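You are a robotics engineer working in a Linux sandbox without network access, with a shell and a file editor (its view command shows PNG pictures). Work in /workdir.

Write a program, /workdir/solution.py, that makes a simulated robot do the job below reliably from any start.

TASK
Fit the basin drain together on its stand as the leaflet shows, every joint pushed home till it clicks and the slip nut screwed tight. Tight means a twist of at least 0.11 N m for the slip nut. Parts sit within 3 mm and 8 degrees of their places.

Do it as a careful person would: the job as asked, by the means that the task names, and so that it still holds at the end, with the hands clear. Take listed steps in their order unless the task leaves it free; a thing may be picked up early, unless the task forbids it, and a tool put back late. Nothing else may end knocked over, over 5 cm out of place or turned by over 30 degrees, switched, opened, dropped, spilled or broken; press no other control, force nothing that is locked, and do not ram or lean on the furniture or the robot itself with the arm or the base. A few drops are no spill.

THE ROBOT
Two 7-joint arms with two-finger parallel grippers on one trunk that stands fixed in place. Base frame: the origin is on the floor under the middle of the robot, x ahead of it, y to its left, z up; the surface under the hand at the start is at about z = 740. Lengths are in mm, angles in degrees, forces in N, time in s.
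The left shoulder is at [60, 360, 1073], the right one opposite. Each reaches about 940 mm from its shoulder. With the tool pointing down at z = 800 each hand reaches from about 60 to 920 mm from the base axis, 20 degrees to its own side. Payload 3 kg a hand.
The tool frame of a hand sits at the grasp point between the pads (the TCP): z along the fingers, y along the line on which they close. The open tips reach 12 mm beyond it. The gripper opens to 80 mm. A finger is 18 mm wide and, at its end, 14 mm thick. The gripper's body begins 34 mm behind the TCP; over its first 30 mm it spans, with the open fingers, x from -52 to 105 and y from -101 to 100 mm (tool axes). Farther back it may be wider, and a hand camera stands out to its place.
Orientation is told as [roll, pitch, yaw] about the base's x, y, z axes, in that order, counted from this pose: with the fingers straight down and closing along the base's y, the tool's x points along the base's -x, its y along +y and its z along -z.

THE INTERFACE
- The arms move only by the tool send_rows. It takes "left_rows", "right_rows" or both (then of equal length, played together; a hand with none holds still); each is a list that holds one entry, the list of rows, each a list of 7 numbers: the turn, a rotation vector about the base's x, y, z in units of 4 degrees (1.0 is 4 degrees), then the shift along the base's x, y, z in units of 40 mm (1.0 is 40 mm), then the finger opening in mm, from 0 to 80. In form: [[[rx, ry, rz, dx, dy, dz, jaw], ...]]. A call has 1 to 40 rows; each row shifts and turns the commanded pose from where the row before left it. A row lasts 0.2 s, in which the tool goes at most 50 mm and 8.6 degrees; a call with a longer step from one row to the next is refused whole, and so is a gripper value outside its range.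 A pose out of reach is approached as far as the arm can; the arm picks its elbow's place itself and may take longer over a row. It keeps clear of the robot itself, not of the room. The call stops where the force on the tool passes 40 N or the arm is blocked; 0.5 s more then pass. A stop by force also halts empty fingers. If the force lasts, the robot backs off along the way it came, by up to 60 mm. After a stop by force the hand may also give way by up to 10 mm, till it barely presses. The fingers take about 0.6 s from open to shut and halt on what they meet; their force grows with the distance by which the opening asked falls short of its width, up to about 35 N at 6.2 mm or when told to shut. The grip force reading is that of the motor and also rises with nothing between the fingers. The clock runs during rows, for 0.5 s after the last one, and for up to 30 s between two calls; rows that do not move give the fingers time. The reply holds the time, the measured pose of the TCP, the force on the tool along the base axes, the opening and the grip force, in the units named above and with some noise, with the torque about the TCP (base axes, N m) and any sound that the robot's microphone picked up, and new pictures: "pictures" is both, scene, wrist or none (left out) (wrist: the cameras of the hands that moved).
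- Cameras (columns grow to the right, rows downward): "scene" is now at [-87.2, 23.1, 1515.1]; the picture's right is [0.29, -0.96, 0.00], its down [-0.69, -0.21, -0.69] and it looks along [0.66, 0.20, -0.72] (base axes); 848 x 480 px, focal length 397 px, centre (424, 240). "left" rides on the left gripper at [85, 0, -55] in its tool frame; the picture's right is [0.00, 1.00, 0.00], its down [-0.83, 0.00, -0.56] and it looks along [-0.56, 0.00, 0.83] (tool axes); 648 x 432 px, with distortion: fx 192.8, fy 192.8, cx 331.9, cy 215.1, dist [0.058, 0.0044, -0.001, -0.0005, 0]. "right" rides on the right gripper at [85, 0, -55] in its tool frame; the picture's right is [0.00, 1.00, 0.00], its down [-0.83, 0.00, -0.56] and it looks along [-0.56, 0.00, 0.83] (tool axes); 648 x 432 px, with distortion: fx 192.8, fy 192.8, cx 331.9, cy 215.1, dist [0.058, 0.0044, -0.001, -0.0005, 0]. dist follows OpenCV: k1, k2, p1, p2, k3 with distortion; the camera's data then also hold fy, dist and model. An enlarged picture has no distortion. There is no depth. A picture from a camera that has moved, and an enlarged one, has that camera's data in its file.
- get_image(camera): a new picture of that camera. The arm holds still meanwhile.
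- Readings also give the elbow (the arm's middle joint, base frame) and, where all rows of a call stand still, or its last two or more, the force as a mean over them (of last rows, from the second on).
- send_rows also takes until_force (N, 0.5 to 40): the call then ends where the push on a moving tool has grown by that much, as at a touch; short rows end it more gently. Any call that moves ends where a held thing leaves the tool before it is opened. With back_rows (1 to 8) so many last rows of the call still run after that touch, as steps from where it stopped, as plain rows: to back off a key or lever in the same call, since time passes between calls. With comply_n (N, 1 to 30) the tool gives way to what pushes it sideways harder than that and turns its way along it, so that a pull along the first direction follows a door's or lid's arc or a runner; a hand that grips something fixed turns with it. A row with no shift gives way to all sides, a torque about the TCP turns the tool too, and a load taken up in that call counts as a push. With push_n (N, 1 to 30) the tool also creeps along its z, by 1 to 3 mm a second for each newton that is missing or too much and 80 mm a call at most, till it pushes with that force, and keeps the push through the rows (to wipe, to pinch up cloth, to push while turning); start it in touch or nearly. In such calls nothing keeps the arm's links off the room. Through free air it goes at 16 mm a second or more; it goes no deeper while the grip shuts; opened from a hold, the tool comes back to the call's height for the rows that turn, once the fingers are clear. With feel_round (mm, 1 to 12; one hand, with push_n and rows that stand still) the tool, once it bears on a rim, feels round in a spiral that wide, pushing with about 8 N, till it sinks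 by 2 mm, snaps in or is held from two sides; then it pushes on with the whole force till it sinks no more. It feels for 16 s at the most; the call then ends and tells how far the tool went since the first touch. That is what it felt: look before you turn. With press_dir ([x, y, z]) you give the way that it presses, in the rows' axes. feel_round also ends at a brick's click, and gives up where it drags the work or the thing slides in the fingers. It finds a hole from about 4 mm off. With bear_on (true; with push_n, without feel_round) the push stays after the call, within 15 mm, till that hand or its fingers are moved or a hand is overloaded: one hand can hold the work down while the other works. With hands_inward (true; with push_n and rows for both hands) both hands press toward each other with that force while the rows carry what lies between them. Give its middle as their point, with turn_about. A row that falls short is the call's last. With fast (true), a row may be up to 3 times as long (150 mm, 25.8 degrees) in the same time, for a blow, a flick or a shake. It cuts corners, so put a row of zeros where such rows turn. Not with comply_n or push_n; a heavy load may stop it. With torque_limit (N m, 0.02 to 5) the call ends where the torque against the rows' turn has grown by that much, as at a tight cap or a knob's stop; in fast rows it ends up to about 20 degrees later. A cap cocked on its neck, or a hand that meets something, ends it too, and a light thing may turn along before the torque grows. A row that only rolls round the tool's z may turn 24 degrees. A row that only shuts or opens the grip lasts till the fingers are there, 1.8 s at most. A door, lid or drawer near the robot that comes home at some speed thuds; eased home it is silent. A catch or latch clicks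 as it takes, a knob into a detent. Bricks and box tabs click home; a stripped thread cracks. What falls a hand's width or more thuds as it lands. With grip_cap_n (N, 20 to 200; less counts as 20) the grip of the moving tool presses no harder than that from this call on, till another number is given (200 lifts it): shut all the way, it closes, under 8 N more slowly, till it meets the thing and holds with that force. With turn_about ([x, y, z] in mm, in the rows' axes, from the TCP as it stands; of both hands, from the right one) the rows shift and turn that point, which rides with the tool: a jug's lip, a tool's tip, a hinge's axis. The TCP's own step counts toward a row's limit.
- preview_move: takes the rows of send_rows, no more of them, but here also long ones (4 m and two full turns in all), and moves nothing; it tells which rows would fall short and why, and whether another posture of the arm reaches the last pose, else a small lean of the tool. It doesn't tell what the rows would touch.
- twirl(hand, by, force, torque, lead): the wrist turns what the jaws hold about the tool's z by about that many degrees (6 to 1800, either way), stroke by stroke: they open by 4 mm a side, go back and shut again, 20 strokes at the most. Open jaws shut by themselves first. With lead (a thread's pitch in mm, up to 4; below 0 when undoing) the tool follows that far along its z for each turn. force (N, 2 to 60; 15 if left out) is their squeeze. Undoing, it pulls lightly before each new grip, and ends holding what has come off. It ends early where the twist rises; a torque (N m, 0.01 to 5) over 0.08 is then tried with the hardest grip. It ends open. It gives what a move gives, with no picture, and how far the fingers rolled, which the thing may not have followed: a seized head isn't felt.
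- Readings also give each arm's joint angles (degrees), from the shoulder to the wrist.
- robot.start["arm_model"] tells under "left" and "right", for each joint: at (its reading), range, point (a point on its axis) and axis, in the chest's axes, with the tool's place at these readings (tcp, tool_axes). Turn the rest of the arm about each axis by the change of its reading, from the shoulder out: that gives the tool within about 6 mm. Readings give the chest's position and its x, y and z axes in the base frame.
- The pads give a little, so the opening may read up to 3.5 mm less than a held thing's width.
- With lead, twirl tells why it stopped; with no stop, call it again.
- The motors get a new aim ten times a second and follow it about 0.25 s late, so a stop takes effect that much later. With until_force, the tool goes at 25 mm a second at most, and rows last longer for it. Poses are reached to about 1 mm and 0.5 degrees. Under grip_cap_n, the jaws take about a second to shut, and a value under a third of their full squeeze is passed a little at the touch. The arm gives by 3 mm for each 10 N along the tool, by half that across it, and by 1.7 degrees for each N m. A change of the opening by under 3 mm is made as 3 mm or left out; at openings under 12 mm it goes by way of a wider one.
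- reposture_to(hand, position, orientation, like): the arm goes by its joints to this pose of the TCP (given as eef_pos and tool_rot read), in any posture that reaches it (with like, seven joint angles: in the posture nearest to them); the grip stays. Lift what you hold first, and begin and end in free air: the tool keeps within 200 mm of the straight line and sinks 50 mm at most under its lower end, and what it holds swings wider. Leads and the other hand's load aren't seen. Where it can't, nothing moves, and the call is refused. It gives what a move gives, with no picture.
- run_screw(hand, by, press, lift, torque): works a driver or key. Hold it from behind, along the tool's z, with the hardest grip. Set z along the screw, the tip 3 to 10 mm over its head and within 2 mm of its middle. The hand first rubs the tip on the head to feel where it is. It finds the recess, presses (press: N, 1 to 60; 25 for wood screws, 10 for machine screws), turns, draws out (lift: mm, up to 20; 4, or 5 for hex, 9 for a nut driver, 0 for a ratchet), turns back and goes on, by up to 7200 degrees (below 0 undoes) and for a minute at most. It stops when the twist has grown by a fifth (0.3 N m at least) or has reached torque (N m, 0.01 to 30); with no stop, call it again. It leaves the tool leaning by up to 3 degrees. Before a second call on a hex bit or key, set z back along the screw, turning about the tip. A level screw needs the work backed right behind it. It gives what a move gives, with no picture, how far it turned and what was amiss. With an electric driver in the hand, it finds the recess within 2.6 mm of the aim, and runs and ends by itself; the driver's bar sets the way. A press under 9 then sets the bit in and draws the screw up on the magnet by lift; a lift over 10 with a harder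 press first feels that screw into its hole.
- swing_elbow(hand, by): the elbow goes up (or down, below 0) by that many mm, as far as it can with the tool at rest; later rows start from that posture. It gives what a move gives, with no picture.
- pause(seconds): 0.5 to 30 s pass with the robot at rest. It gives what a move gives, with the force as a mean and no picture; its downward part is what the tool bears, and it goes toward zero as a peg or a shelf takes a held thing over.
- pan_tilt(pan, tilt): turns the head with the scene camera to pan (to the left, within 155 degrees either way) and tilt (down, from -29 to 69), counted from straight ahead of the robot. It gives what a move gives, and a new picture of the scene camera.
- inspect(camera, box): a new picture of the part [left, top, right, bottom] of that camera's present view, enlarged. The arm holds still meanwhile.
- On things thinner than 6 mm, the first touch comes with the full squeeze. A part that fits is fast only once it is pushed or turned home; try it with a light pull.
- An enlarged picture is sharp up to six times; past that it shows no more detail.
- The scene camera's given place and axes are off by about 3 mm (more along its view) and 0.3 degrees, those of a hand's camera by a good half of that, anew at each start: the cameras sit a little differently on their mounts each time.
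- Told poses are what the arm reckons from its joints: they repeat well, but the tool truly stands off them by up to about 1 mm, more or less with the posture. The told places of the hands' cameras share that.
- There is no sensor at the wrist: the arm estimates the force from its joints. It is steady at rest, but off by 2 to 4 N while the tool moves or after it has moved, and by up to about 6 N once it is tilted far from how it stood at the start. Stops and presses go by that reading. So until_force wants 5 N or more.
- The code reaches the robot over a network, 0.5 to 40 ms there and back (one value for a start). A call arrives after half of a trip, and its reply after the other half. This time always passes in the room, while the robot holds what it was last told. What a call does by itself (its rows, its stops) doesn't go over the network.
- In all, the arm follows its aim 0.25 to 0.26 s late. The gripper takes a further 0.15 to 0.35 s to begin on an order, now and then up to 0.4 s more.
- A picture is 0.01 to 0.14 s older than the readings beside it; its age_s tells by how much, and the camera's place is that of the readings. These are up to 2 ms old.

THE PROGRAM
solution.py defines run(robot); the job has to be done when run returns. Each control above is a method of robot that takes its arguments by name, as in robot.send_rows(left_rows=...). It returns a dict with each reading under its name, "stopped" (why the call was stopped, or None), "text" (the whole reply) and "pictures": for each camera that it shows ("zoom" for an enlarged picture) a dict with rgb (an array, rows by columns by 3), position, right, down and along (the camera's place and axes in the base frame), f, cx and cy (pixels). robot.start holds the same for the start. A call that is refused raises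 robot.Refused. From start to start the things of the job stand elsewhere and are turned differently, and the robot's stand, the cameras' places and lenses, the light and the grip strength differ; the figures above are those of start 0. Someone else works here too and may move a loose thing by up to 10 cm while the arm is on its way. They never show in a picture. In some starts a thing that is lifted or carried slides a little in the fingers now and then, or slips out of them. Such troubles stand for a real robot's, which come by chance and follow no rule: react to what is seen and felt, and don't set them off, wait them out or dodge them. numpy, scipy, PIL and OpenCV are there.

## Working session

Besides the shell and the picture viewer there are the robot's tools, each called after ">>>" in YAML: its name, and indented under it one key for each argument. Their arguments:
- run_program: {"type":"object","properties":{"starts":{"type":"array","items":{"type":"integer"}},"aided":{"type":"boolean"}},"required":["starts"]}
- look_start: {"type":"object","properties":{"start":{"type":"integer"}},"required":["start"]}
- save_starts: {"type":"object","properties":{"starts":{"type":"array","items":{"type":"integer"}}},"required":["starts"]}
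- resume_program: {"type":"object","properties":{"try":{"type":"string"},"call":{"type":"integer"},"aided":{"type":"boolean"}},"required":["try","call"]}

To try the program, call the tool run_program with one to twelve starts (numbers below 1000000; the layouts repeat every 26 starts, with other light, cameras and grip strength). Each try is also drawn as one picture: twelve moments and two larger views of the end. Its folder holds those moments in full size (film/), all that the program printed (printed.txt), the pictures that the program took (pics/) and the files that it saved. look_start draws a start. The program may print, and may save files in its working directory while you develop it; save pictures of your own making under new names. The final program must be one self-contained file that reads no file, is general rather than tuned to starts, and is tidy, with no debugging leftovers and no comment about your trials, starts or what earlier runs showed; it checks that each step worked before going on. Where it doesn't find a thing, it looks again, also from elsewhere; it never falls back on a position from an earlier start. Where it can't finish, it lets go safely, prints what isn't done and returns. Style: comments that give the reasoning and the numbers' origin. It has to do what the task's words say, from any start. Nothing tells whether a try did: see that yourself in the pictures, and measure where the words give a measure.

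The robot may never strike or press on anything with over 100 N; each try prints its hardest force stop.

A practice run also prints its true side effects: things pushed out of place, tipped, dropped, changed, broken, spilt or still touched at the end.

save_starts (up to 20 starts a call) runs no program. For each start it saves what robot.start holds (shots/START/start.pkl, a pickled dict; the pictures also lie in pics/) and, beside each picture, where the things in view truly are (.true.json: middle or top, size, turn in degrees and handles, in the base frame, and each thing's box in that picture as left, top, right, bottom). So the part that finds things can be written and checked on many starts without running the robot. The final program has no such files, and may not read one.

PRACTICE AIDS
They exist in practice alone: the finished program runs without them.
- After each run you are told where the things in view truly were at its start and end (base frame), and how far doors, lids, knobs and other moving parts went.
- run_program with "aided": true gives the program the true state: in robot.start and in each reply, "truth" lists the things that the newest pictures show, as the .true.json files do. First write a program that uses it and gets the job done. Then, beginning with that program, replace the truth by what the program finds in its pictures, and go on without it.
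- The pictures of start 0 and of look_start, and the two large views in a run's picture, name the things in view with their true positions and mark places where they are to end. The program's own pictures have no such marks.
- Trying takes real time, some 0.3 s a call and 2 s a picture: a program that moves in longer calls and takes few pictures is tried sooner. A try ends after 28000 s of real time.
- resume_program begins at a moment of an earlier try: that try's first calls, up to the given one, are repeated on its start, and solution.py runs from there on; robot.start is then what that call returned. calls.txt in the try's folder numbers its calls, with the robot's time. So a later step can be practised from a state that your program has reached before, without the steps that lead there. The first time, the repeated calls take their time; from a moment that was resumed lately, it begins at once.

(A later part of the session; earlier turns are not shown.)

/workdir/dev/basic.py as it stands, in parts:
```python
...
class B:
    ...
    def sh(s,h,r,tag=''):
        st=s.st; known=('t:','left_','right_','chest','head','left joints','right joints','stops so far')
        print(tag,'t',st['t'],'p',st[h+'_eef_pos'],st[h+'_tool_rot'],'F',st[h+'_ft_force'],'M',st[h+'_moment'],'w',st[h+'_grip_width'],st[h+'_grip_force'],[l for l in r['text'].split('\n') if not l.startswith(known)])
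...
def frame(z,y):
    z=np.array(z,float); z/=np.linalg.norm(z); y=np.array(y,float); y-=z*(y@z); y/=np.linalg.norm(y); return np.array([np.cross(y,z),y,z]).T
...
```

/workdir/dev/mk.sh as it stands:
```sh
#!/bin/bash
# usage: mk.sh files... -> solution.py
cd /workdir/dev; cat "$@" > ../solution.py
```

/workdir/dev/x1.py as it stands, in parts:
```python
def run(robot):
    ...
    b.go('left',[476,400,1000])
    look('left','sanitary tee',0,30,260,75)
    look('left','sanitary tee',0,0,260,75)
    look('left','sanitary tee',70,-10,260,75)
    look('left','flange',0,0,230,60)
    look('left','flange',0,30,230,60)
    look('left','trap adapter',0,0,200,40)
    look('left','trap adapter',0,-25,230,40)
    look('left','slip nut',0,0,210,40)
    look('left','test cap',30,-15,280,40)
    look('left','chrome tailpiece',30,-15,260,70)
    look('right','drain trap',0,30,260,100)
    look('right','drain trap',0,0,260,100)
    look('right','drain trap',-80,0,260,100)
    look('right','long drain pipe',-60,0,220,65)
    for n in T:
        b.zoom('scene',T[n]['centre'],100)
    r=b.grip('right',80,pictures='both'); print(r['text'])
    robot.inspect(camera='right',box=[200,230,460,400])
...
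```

View /workdir/dev/m2.png

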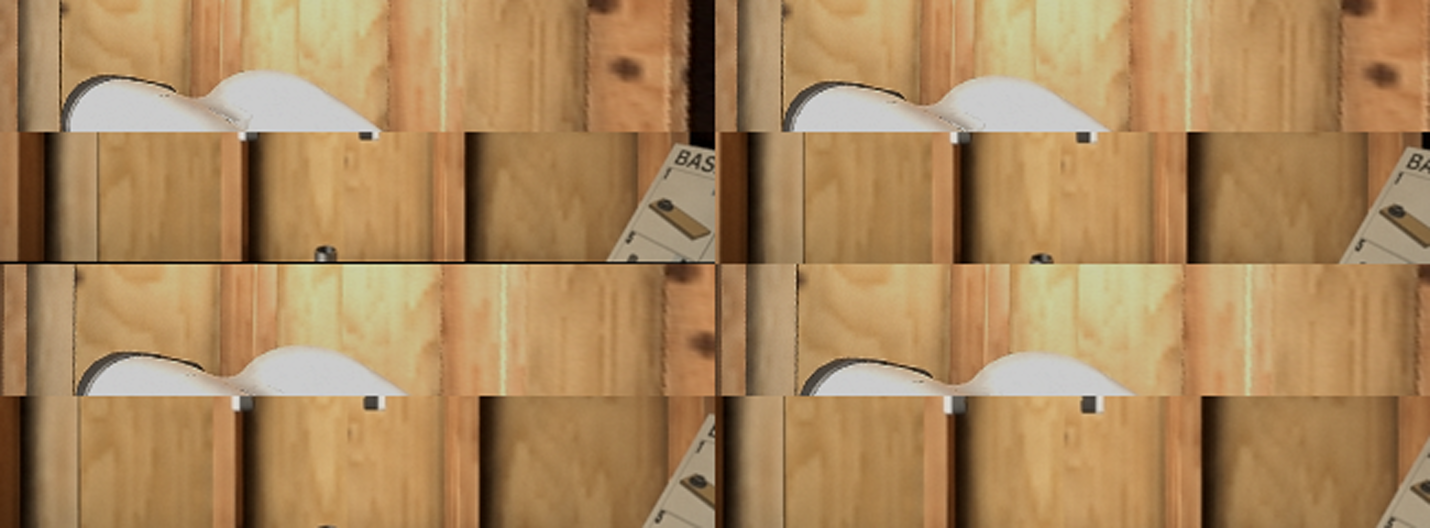

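```bash
cd /workdir
cd dev; cat > a_geom.py <<'E'
"""Fit the basin drain together on its stand, in the order of the leaflet.

Lengths are in mm, angles in degrees, forces in N.  A pose is a 4 x 4 matrix in the base frame.
"""
import cv2
import numpy as np
from scipy.spatial.transform import Rotation

EX, EY, EZ = np.eye(3)
BENCH_Z = 740.0
TOOL_DOWN = np.diag([-1.0, 1.0, -1.0])  # the tool's axes at roll = pitch = yaw = 0


# ------------------------------------------------------------------------------------------ poses

def pose(R=np.eye(3), p=(0.0, 0.0, 0.0)):
    T = np.eye(4)
    T[:3, :3], T[:3, 3] = R, p
    return T


def shift(p):
    return pose(p=p)


def turn(axis, angle, about=np.zeros(3)):
    R = Rotation.from_rotvec(np.asarray(axis) * angle, degrees=True).as_matrix()
    return pose(R, about - R @ about)


def moved(T, d):
    """T (one pose or many) shifted by d in the base frame."""
    T = T.copy()
    T[..., :3, 3] += d
    return T


def place(T, P):
    """The points P, given in the frame T (one pose or many), in the base frame."""
    return P @ np.swapaxes(T[..., :3, :3], -1, -2) + T[..., None, :3, 3]


def unit(v):
    return v / (np.linalg.norm(v, axis=-1, keepdims=True) + 1e-12)


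def square_to(a):
    """Two unit vectors square to a and to each other."""
    u = unit(np.cross(a, EX if abs(a[0]) < 0.9 else EY))
    return u, np.cross(a, u)


def between(a, b):
    return float(np.degrees(np.arctan2(np.linalg.norm(np.cross(a, b)), a @ b)))


def gap(A, B):
    """The shift and the rotation vector that take the pose A to B."""
    return B[:3, 3] - A[:3, 3], Rotation.from_matrix(B[:3, :3] @ A[:3, :3].T).as_rotvec(degrees=True)


def heading(v):
    return float(np.degrees(np.arctan2(v[1], v[0])))


inv = np.linalg.inv
norm = np.linalg.norm


# ----------------------------------------------------------------------------------------- shapes

class Shape:
    """A union of cylinders and boxes, with the edges that a camera can see on it."""

    def __init__(self):
        self.rods = np.zeros((0, 8))   # middle, axis, half length, radius
        self.boxes = []                # pose, half sizes
        self.edges = np.zeros((0, 6))  # a point on a sharp edge, the edge's direction
        self.limbs = np.zeros((0, 7))  # a point on the axis of a round stretch, that axis, radius

    def ring(self, middle, axis, radius):
        t = np.linspace(0, 2 * np.pi, int(max(10, 1.5 * radius)), endpoint=False)
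        u, v = square_to(axis)
        out = np.outer(np.cos(t), u) + np.outer(np.sin(t), v)
        self.edges = np.vstack([self.edges, np.hstack([middle + radius * out, np.cross(axis, out)])])
        return self

    def line(self, a, b, step=8.0):
        n = max(2, int(norm(b - a) / step))
        points = a + np.outer((np.arange(n) + 0.5) / n, b - a)
        self.edges = np.vstack([self.edges, np.hstack([points, np.tile(unit(b - a), (n, 1))])])
        return self

    def tube(self, axis, start, end, radius, at=(0.0, 0.0, 0.0), rims=True, bore=None):
        """A cylinder along axis through the point at; bore is the radius of its open ends."""
        at = np.array(at, float)
        self.rods = np.vstack([self.rods, [*(at + axis * (start + end) / 2), *axis, (end - start) / 2, radius]])
        n = max(1, int((end - start) / 4))
        for s in start + (end - start) * (np.arange(n) + 0.5) / n:
            self.limbs = np.vstack([self.limbs, [*(at + axis * s), *axis, radius]])
        for s in (start, end):
            for r in (rims and radius, bore):
                if r:
                    self.ring(at + axis * s, axis, r)
        return self

    def bend(self, middle, u, v, sweep, angle, radius):
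        """A pipe on an arc of radius sweep that starts at middle + sweep * u and turns toward v."""
        def station(t):
            return middle + sweep * (np.cos(t) * u + np.sin(t) * v), np.cos(t) * v - np.sin(t) * u

        for t in np.radians(np.arange(7.5, angle, 15.0)):  # thinner, so as not to hide the true outline
            p, a = station(t)
            self.rods = np.vstack([self.rods, [*p, *a, 0.14 * sweep, radius - 0.5]])
        for t in np.radians(np.arange(3.0, angle, 6.0)):
            p, a = station(t)
            self.limbs = np.vstack([self.limbs, [*p, *a, radius]])
        return self

    def box(self, low, high, frame=np.eye(4)):
        low, high = np.array(low, float), np.array(high, float)
        self.boxes = self.boxes + [(frame @ shift((low + high) / 2), (high - low) / 2)]
        return self

    def at(self, T):
        """This shape, put at the pose T."""
        s = Shape()
        for name in ('rods', 'edges', 'limbs'):
            a = getattr(self, name)
            setattr(s, name, np.hstack([place(T, a[:, :3]), a[:, 3:6] @ T[:3, :3].T, a[:, 6:]]))
        s.boxes = [(T @ B, half) for B, half in self.boxes]
        return s

    def __add__(self, other):
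        s = Shape()
        for name in ('rods', 'edges', 'limbs'):
            setattr(s, name, np.vstack([getattr(self, name), getattr(other, name)]))
        s.boxes = self.boxes + other.boxes
        return s

    def hulls(self, n=16):
        """For each cylinder and box, points whose convex hull it is."""
        t = np.linspace(0, 2 * np.pi, n, endpoint=False)
        out = []
        for rod in self.rods:
            u, v = square_to(rod[3:6])
            circle = rod[:3] + rod[7] * (np.outer(np.cos(t), u) + np.outer(np.sin(t), v))
            out.append(np.vstack([circle - rod[3:6] * rod[6], circle + rod[3:6] * rod[6]]))
        signs = np.array([[i, j, k] for i in (-1, 1) for j in (-1, 1) for k in (-1, 1)])
        return out + [place(B, signs * half) for B, half in self.boxes]

    def skin(self):
        """Points spread over the surface."""
        return np.vstack(self.hulls(10))

    def distance(self, P):
        """How far the points P (n x 3) lie outside the shape; below 0 inside."""
        d = np.full(len(P), 1e3)
        if len(self.rods):
            c, a = self.rods[:, :3], self.rods[:, 3:6]
            z = P @ a.T - (c * a).sum(1)
            out = np.sqrt(np.maximum((P * P).sum(1)[:, None] - 2 * P @ c.T + (c * c).sum(1) - z * z, 0)) - self.rods[:, 7]
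            z = np.abs(z) - self.rods[:, 6]
            d = (np.hypot(np.maximum(out, 0), np.maximum(z, 0)) + np.minimum(np.maximum(out, z), 0)).min(1)
        for B, half in self.boxes:
            q = np.abs((P - B[:3, 3]) @ B[:3, :3]) - half
            d = np.minimum(d, norm(np.maximum(q, 0), axis=1) + np.minimum(q.max(1), 0))
        return d

    def hides(self, P, eye):
        """Which of the points P the shape hides from the eye (0.2 mm is pared off, so not its own edges)."""
        ray = eye - P
        hidden = np.zeros(len(P), bool)
        if len(self.rods):
            a, half, r = self.rods[:, 3:6], self.rods[:, 6] - 0.2, self.rods[:, 7] - 0.2
            w = P[:, None] - self.rods[:, :3]
            z, dz = (w * a).sum(2), ray @ a.T + 1e-9
            A = (ray * ray).sum(1)[:, None] - dz * dz + 1e-9
            B = (w * ray[:, None]).sum(2) - z * dz
            disc = B * B - A * ((w * w).sum(2) - z * z - r * r)
            root = np.sqrt(np.maximum(disc, 0))
            t0, t1 = (-half - z) / dz, (half - z) / dz
            enter = np.maximum(np.maximum((-B - root) / A, np.minimum(t0, t1)), 0)
            leave = np.minimum(np.minimum((-B + root) / A, np.maximum(t0, t1)), 1)
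            hidden = ((disc > 0) & (enter < leave)).any(1)
        for B, half in self.boxes:
            q, d = (P - B[:3, 3]) @ B[:3, :3], ray @ B[:3, :3] + 1e-9
            t0, t1 = (0.2 - half - q) / d, (half - 0.2 - q) / d
            hidden |= np.maximum(np.minimum(t0, t1).max(1), 0) < np.minimum(np.maximum(t0, t1).min(1), 1)
        return hidden

    def outline(self, eye):
        """The edge points seen from the eye, and at each the direction across its edge and the line of sight."""
        c, a, r = self.limbs[:, :3], self.limbs[:, 3:6], self.limbs[:, 6:]
        w = eye - c
        w = w - a * (w * a).sum(1, keepdims=True)
        k = np.minimum(r / (norm(w, axis=1, keepdims=True) + 1e-9), 1)
        toward, side = k * unit(w), np.sqrt(1 - k * k) * np.cross(a, unit(w))
        sharp = self.edges[:, :3]
        P = np.vstack([sharp, c + r * (toward + side), c + r * (toward - side)])
        across = np.vstack([unit(np.cross(self.edges[:, 3:], sharp - eye)), toward + side, toward - side])
        seen = ~self.hides(P, eye)
        return P[seen], across[seen]


# ------------------------------------------------------------------------------------------ parts
# All sizes were measured in enlarged pictures of the hands' cameras.

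HUB, SOCKET = 28.3, 18.0  # a fitting's outer radius, and how deep a pipe sits in it


class Part:
    """shape and rests (its ways to lie or stand, as rotations) are in the part's own frame.

    holds: where the pads can take it, as (point, axis, width).  A round part looks the same when
    spun about its z, a reversible one also when turned end for end.
    """

    def __init__(self, shape, colour, holds, rests, is_round=True, reversible=False):
        self.shape, self.colour, self.holds = shape, colour, holds
        self.is_round, self.reversible = is_round, reversible
        self.skin = shape.skin()
        self.middle = (self.skin.min(0) + self.skin.max(0)) / 2
        self.size = float(norm(self.skin - self.middle, axis=1).max())
        self.rests = []
        for rest in rests:  # with its middle over the origin and its lowest point at z = 0
            low = min(place(rest, h)[:, 2].min() for h in shape.hulls(48))
            x, y, _ = rest[:3, :3] @ self.middle
            self.rests.append(shift([-x, -y, -low]) @ rest)


UPRIGHT, UPSIDE_DOWN, ON_SIDE, ON_OTHER_SIDE = np.eye(4), turn(EX, 180), turn(EX, 90), turn(EX, -90)


def make_pipe(length, colour):
    h = length / 2
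    shape = Shape().tube(EZ, -h, h, 24.0, bore=20.0).ring(-8 * EZ, EZ, 24.05).ring(8 * EZ, EZ, 24.05)
    spots = sorted({side * (h - back) for side in (-1, 1) for back in (13, 22, 34) if back < h})
    return Part(shape, colour, [(z * EZ, EZ, 48.0) for z in spots], [UPRIGHT, ON_SIDE], reversible=True)


def make_tee():
    """z runs up the stack and x along the branch, which sweeps down into it, as the leaflet's arrow does."""
    shape = Shape().tube(EZ, -33, 33, 25.5, rims=False).bend(np.array([40.0, 0, -32]), EZ, -EX, 39.2, 90, 24.1)
    shape.tube(EZ, -55, -33, HUB).tube(EZ, 33, 55, HUB).tube(EX, 40, 62, HUB, at=7.2 * EZ)
    shape.ring(-55 * EZ, EZ, 24.6).ring(55 * EZ, EZ, 24.6).ring(np.array([62, 0, 7.2]), EX, 24.6)
    holds = [(z * EZ, EZ, 2 * HUB) for z in (45, 49, -45)] + [(np.array([52, 0, 7.2]), EX, 2 * HUB)]
    return Part(shape, 'black', holds, [UPRIGHT, ON_SIDE, ON_OTHER_SIDE, UPSIDE_DOWN, turn(EY, 90)], is_round=False)


def make_trap():
    """The origin is the middle of the outlet's mouth, x leads into it, z is up when it is fitted."""
    down, up = 49.3 * EX, 117.0 * EX
    shape = Shape().tube(EX, 0, 21.7, HUB).ring(np.zeros(3), EX, 24.6)
    shape.bend(np.array([20.6, 0, -28.7]), EZ, EX, 28.7, 90, 24.2).tube(EZ, -70.2, -28.7, 24.2, at=down, rims=False)
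    shape.tube(EZ, -69.5, -55.5, 27.9, at=down).bend(np.array([83.15, 0, -70.2]), -EX, -EZ, 33.85, 180, 24.2)
    shape.tube(EZ, -70.2, -43.8, 24.2, at=up, rims=False).tube(EZ, -43.8, -22.1, HUB, at=up).ring(up - 22.1 * EZ, EZ, 24.6)
    return Part(shape, 'black', [(10 * EX, EX, 2 * HUB)], [ON_OTHER_SIDE, ON_SIDE], is_round=False)


def make_stand():
    """The origin lies on the bench under the flange, x runs along the board."""
    shape = Shape().tube(EZ, 20.5, 26, 51.8).tube(EZ, 26, 47, 28.5).ring(47 * EZ, EZ, 24.3)
    for x, y in ((30, 30), (30, -30), (-30, 30), (-30, -30)):
        shape.ring(np.array([x, y, 27.0]), EZ, 5.3)
    shape.box([-70, -65, 0], [275, 65, 20])
    corners = np.array([[-70, -65, 20], [275, -65, 20], [275, 65, 20], [-70, 65, 20.0]])
    for a, b in zip(corners, np.roll(corners, 1, 0)):
        shape.line(a, b)
    return Part(shape, 'black', [], [UPRIGHT], is_round=False)


ANY_WAY = [UPRIGHT, UPSIDE_DOWN, ON_SIDE]
PARTS = {
    'stand': make_stand(),
    'medium pipe': make_pipe(76, 'yellow'),
    'tee': make_tee(),
    'long pipe': make_pipe(100, 'blue'),
    'trap': make_trap(),
    'adapter': Part(Shape().tube(EZ, 0, 21, 23.2).tube(EZ, 21, 33.6, 27.4).tube(EZ, 33.6, 46, 21.4).ring(46 * EZ, EZ, 16.3),
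                    'black', [(30 * EZ, EZ, 54.8)], ANY_WAY),
    'tailpiece': Part(Shape().tube(EZ, -55, 55, 16.0, bore=13.7), 'chrome',
                      [(z * EZ, EZ, 32.0) for z in (-40, -25, 25, 40)], [UPRIGHT, ON_SIDE], reversible=True),
    'slip nut': Part(Shape().tube(EZ, 0, 15.8, 26.7).ring(15.8 * EZ, EZ, 16.7), 'white',
                     [(z * EZ, EZ, 54.0) for z in (2, 8, 13)], ANY_WAY),
    'short pipe': make_pipe(58, 'green'),
    'cap': Part(Shape().tube(EZ, 0, 19.5, 27.6), 'orange', [(z * EZ, EZ, 55.2) for z in (6, 13)], ANY_WAY),
}

# The leaflet is a 420 x 297 sheet that leans back on an easel; the origin is the middle of its foot.
LEAFLET_LEAN = turn(EY, 27)
LEAFLET = Shape().box([0, -210, 0], [60, 210, 297], LEAFLET_LEAN).box([60, -210, 0], [193, 210, 110])
E
cat > b_arm.py <<'E'


# ------------------------------------------------------------------------------------------- arms

def hand_balls(opening):
    """The hand as balls (x, y, z, radius) in the tool frame; the first 12 are the pads.

    The sizes come from pictures of one hand taken by the other.  The radii include the room wanted:
    about 1.5 mm at the fingers and 4 mm elsewhere.
    """
    w = opening / 2
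    pads = [(x, s * (w + y), z, r) for s in (-1, 1)
            for x, y, z, r in [(x, 7.5, z, 8.0) for x in (-3, 3) for z in (0, 7)] + [(-7, 7.5, 11, 3.5), (7, 7.5, 11, 3.5)]]
    links = [(x, s * (w + y), z, 9.0) for s in (-1, 1) for x in (-3, 3) for y, z in ((14, -11), (20, -20), (20, -30))]
    palm = [(x, y, -40, 10.0) for x in (-12, 0, 12) for y in np.linspace(-96, 96, 17)]
    body = [(0, y, z, 25.0) for y in np.linspace(-84, 84, 7) for z in (-62, -92)]
    camera = [(92, 0, -66, 26.0), (68, 0, -78, 13.0), (46, 0, -86, 13.0)]
    back = [(-41, y, z, 15.0) for y in (-5, 5) for z in (-54, -71)]
    wrist = [(0, 0, z, 52.0) for z in range(-140, -280, -32)] + [(0, y, -132, 32.0) for y in (-64, 64)]
    return np.array(pads + links + palm + body + camera + back + wrist, float)


PADS = 12


def hand_shape(opening):
    """What of the hand stands in its camera's way, in the tool frame."""
    w = opening / 2
    shape = Shape().box([-19, -103, -110], [19, 103, -32.5])
    for s in (-1, 1):
        shape.box([-10.5, min(s * w, s * (w + 16.5)), -6.5], [10.5, max(s * w, s * (w + 16.5)), 14.5])
        shape.box([-12, min(s * (w + 7), s * (w + 28)), -34], [12, max(s * (w + 7), s * (w + 28)), -5])
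    return shape


class Arm:
    """The kinematics of one arm, from robot.start['arm_model'].  Everything works on many postures at once."""

    def __init__(self, model, chest):
        self.zero = np.radians(model['at'])
        self.limits = np.array(model['range'], float)
        self.limits += [5, -5]
        self.limits[3, 0] = 36  # the elbow is stretched at 27 degrees, and the arm feels little there
        self.axes = unit(np.array(model['axis'], float)) @ chest[:3, :3].T
        self.points = place(chest, np.array(model['point'], float))
        self.tool = chest @ pose(Rotation.from_matrix(np.array(model['tool_axes']).T).as_matrix(), model['tcp'])
        self.skew = np.array([np.cross(a, -np.eye(3)) for a in self.axes])

    def chain(self, Q):
        """The tool's poses, and each joint's axis and a point on it."""
        n = len(Q)
        R, t = np.tile(np.eye(3), (n, 1, 1)), np.zeros((n, 3))
        axes, points = np.empty((n, 7, 3)), np.empty((n, 7, 3))
        for i, a in enumerate((np.radians(Q) - self.zero).T[:, :, None, None]):
            axes[:, i], points[:, i] = R @ self.axes[i], R @ self.points[i] + t
            R = R @ (np.eye(3) + np.sin(a) * self.skew[i] + (1 - np.cos(a)) * (self.skew[i] @ self.skew[i]))
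            t = points[:, i] - R @ self.points[i]
        T = np.tile(np.eye(4), (n, 1, 1))
        T[:, :3, :3], T[:, :3, 3] = R, t
        return T @ self.tool, axes, points

    def strain(self, Q):
        """How awkward postures are (near a joint's end, elbow swung out or stretched), and the slope of that."""
        low = np.maximum(self.limits[:, 0] + 25 - Q, 0) / 25
        high = np.maximum(Q - self.limits[:, 1] + 25, 0) / 25
        weight = np.array([0, 0, 1 / 60, 0, 1 / 200, 0, 0]) ** 2
        return (low ** 2 + high ** 2 + weight * Q ** 2).sum(1), 2 * (high - low) / 25 + 2 * weight * Q

    def solve(self, goals, near=None):
        """Elbow-up postures for the tool poses goals, and which of them truly get there.

        With near, the postures that follow on from those; else the least strained ones.
        """
        if near is None:
            Q = np.tile([0.0, 20, 0, 110, 0, 60, 0], (len(goals), 1))
            wrist = goals[:, :3, 3] - 200 * goals[:, :3, 2] - self.points[0]
            facing = heading(self.chain(Q[:1])[0][0, :3, 3] - self.points[0])
            Q[:, 0] = (np.degrees(np.arctan2(wrist[:, 1], wrist[:, 0])) - facing) * self.axes[0, 2]
            T, axes, _ = self.chain(Q)
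            M = np.swapaxes(T[:, :3, :3], 1, 2) @ goals[:, :3, :3]
            roll = np.degrees(np.arctan2(M[:, 1, 0] - M[:, 0, 1], M[:, 0, 0] + M[:, 1, 1]))
            Q[:, 6] = roll * np.sign((axes[:, 6] * T[:, :3, 2]).sum(1))
        else:
            Q = np.broadcast_to(near, (len(goals), 7)).astype(float)
        rounds = 36 if near is None else 14
        for i in range(rounds + 1):
            T, axes, points = self.chain(Q)
            miss = np.hstack([(goals[:, :3, 3] - T[:, :3, 3]) / 250,
                              Rotation.from_matrix(goals[:, :3, :3] @ np.swapaxes(T[:, :3, :3], 1, 2)).as_rotvec()])
            if i == rounds:
                return Q, (norm(miss[:, :3], axis=1) < 1.0 / 250) & (norm(miss[:, 3:], axis=1) < 0.006)
            J = np.concatenate([np.cross(axes, T[:, None, :3, 3] - points) / 250, axes], 2)
            ease = np.zeros_like(Q)
            if near is None and 6 < i < rounds - 5:  # the spare freedom goes to easing the strain
                ease = np.radians(np.clip(-250 * self.strain(Q)[1], -8, 8))
            for _ in range(2):  # the second time without the joints that would run into their ends
                rest = miss - (J * ease[:, :, None]).sum(1)
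                step = np.degrees(ease + (J @ np.linalg.solve(np.swapaxes(J, 1, 2) @ J + 2e-3 * np.eye(6), rest[..., None]))[..., 0])
                free = ~((Q <= self.limits[:, 0]) & (step < 0) | (Q >= self.limits[:, 1]) & (step > 0))
                if free.all():
                    break
                J, ease = J * free[:, :, None], ease * free
            Q = Q + step / np.maximum(np.abs(step).max(1, keepdims=True) / 25, 1)
            if near is None and i <= 6:  # the last joint may go round either way
                middle = self.limits[6].mean()
                Q[:, 6] = (Q[:, 6] - middle + 180) % 360 - 180 + middle
                Q[:, :6] = np.clip(Q[:, :6], *self.limits[:6].T)
            else:
                Q = np.clip(Q, *self.limits.T)

    def balls(self, Q):
        """The tool's poses, and the upper arm, forearm and wrist as balls (with 10 mm of room)."""
        T, axes, p = self.chain(Q)
        shoulder, elbow, wrist = p[:, 1], p[:, 3], p[:, 5]
        forearm = wrist + axes[:, 4] * np.sign(((elbow - wrist) * axes[:, 4]).sum(1, keepdims=True)) * 384
        spots = [((shoulder + p[:, 2]) / 2, 80), (p[:, 2], 80), (elbow + 45 * axes[:, 3], 85), (elbow - 45 * axes[:, 3], 85)]
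        spots += [(forearm + (wrist - forearm) * s, 72) for s in (0.0, 0.2, 0.4)]
        spots += [(forearm + (wrist - forearm) * s + side * out * axes[:, 5], 62)
                  for s, out in ((0.6, 45), (0.8, 70), (1.0, 75)) for side in (-1, 1)]
        spots += [(wrist, 66)]
        return T, np.stack([np.hstack([c, np.full((len(Q), 1), r)]) for c, r in spots], 1)
E
cat > t_arm.py <<'E'
exec(open('a_geom.py').read()+open('b_arm.py').read())
import pickle,time
st=pickle.load(open('../shots/2/start.pkl','rb'))
chest=pose(np.array(st['chest axes']).T,st['chest position'])
A={h:Arm(st['arm_model'][h],chest) for h in('left','right')}
def P(p,r): return pose(Rotation.from_euler('xyz',r,degrees=True).as_matrix()@TOOL_DOWN,p)
data=[('left',[727.0, 478.1, 937.1],[-0.1, 29.8, 0.0],[-7.6, 57.0, -2.2, 47.6, -2.8, 104.9, -9.3]),
('left',[515.0, 296.1, 866.8],[-0.1, -24.5, 0.2],[48.2, 11.8, -47.6, 155.5, -42.1, -11.1, 46.5]),
('left',[523.1, 299.0, 846.6],[-0.1, 54.7, 173.0],[88.0, -75.8, -110.3, 153.7, -163.4, 49.2, -90.9]),
('left',[700.0, 449.9, 900.0],[0.1, -45.1, 29.9],[30.5, 34.9, -29.2, 125.2, 43.8, -17.0, -5.2]),
('right',[559.8, -37.1, 1129.9],[-0.1, -55.8, 90.2],[12.1, -1.4, 9.6, 121.8, 67.0, 57.0, -106.9]),
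('right',[735.7, -72.2, 929.1],[0.1, -0.2, -80.1],[31.2, 42.2, -11.0, 77.9, 8.1, 60.7, 99.1])]
np.set_printoptions(precision=1,suppress=True)
for h,p,r,q in data:
    T=A[h].chain(np.array([q]))[0][0]; print(gap(T,P(p,r)), A[h].solve(P(p,r)[None]))
rng=np.random.default_rng(0)
for h in A:
    Q=rng.uniform([-50,0,-30,45,-100,0,-195],[50,60,30,150,100,160,105],(500,7)); T=A[h].chain(Q)[0]; T=T[T[:,2,2]<.1]
    t=time.time(); q,ok=A[h].solve(T); print(len(T),ok.mean(),time.time()-t,np.percentile(A[h].strain(q[ok])[0],[50,90,99]))
for n,p in PARTS.items(): print(n,p.middle,round(p.size),len(p.shape.rods),len(p.shape.edges),[r[2,3].round(1) for r in p.rests])
E
python3 t_arm.py
```

```text
(array([-0.3, -0.2,  0.8]), array([-0. , -0. ,  0.1])) (array([[ -8.3,  56.8,  -0.8,  47.9,  -3.7, 104.8,  -8.8]]), array([ True]))
(array([-0.6,  0.1, -0.3]), array([0. , 0.1, 0. ])) (array([[ 30. ,   8.9, -15.7, 158. ,  19.9, -11. ,  -5.3]]), array([ True]))
(array([0.1, 0.5, 0.1]), array([-0. ,  0. ,  0.1])) (array([[   9.2,   11.3,    1.7,  159.4,    8.9,  -28. , -184.9]]), array([False]))
(array([-0.7,  0.8, -0.4]), array([-0. ,  0.1,  0. ])) (array([[ 41.6,  39.6, -52.3, 129. , -17.2, -15.9,  55.8]]), array([ True]))
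(array([ 0. , -0.4, -0.4]), array([-0. ,  0. , -0.1])) (array([[  19.9,   -1.4,    1.9,  121.9,   66.8,   56.8, -106.8]]), array([ True]))
(array([0.1, 0.3, 0.2]), array([ 0.1, -0. ,  0. ])) (array([[ 34.5,  42.7, -15.6,  77.8,  11.8,  61. ,  97.2]]), array([ True]))
389 0.9897172236503856 0.1075599193572998 [0.1 0.3 0.7]
391 0.9923273657289002 0.1100161075592041 [0.1 0.3 0.6]
stand [102.5   0.   23.5] 186 2 432 [np.float64(0.0)]
medium pipe [0. 0. 0.] 45 1 204 [np.float64(38.0), np.float64(24.0)]
tee [17.5  0.   0. ] 71 10 360 [np.float64(55.0), np.float64(28.3), np.float64(28.3), np.float64(55.0), np.float64(62.0)]
long pipe [0. 0. 0.] 55 1 204 [np.float64(50.0), np.float64(24.0)]
trap [ 72.    0.  -49.8] 106 23 322 [np.float64(28.3), np.float64(28.3)]
adapter [ 0.  0. 23.] 33 3 238 [np.float64(0.0), np.float64(46.0), np.float64(27.4)]
tailpiece [0. 0. 0.] 57 1 88 [np.float64(55.0), np.float64(16.0)]
slip nut [0.  0.  7.9] 28 1 105 [np.float64(0.0), np.float64(15.8), np.float64(26.7)]
short pipe [0. 0. 0.] 38 1 204 [np.float64(29.0), np.float64(24.0)]
cap [0.  0.  9.8] 29 1 82 [np.float64(0.0), np.float64(19.5), np.float64(27.6)]
```

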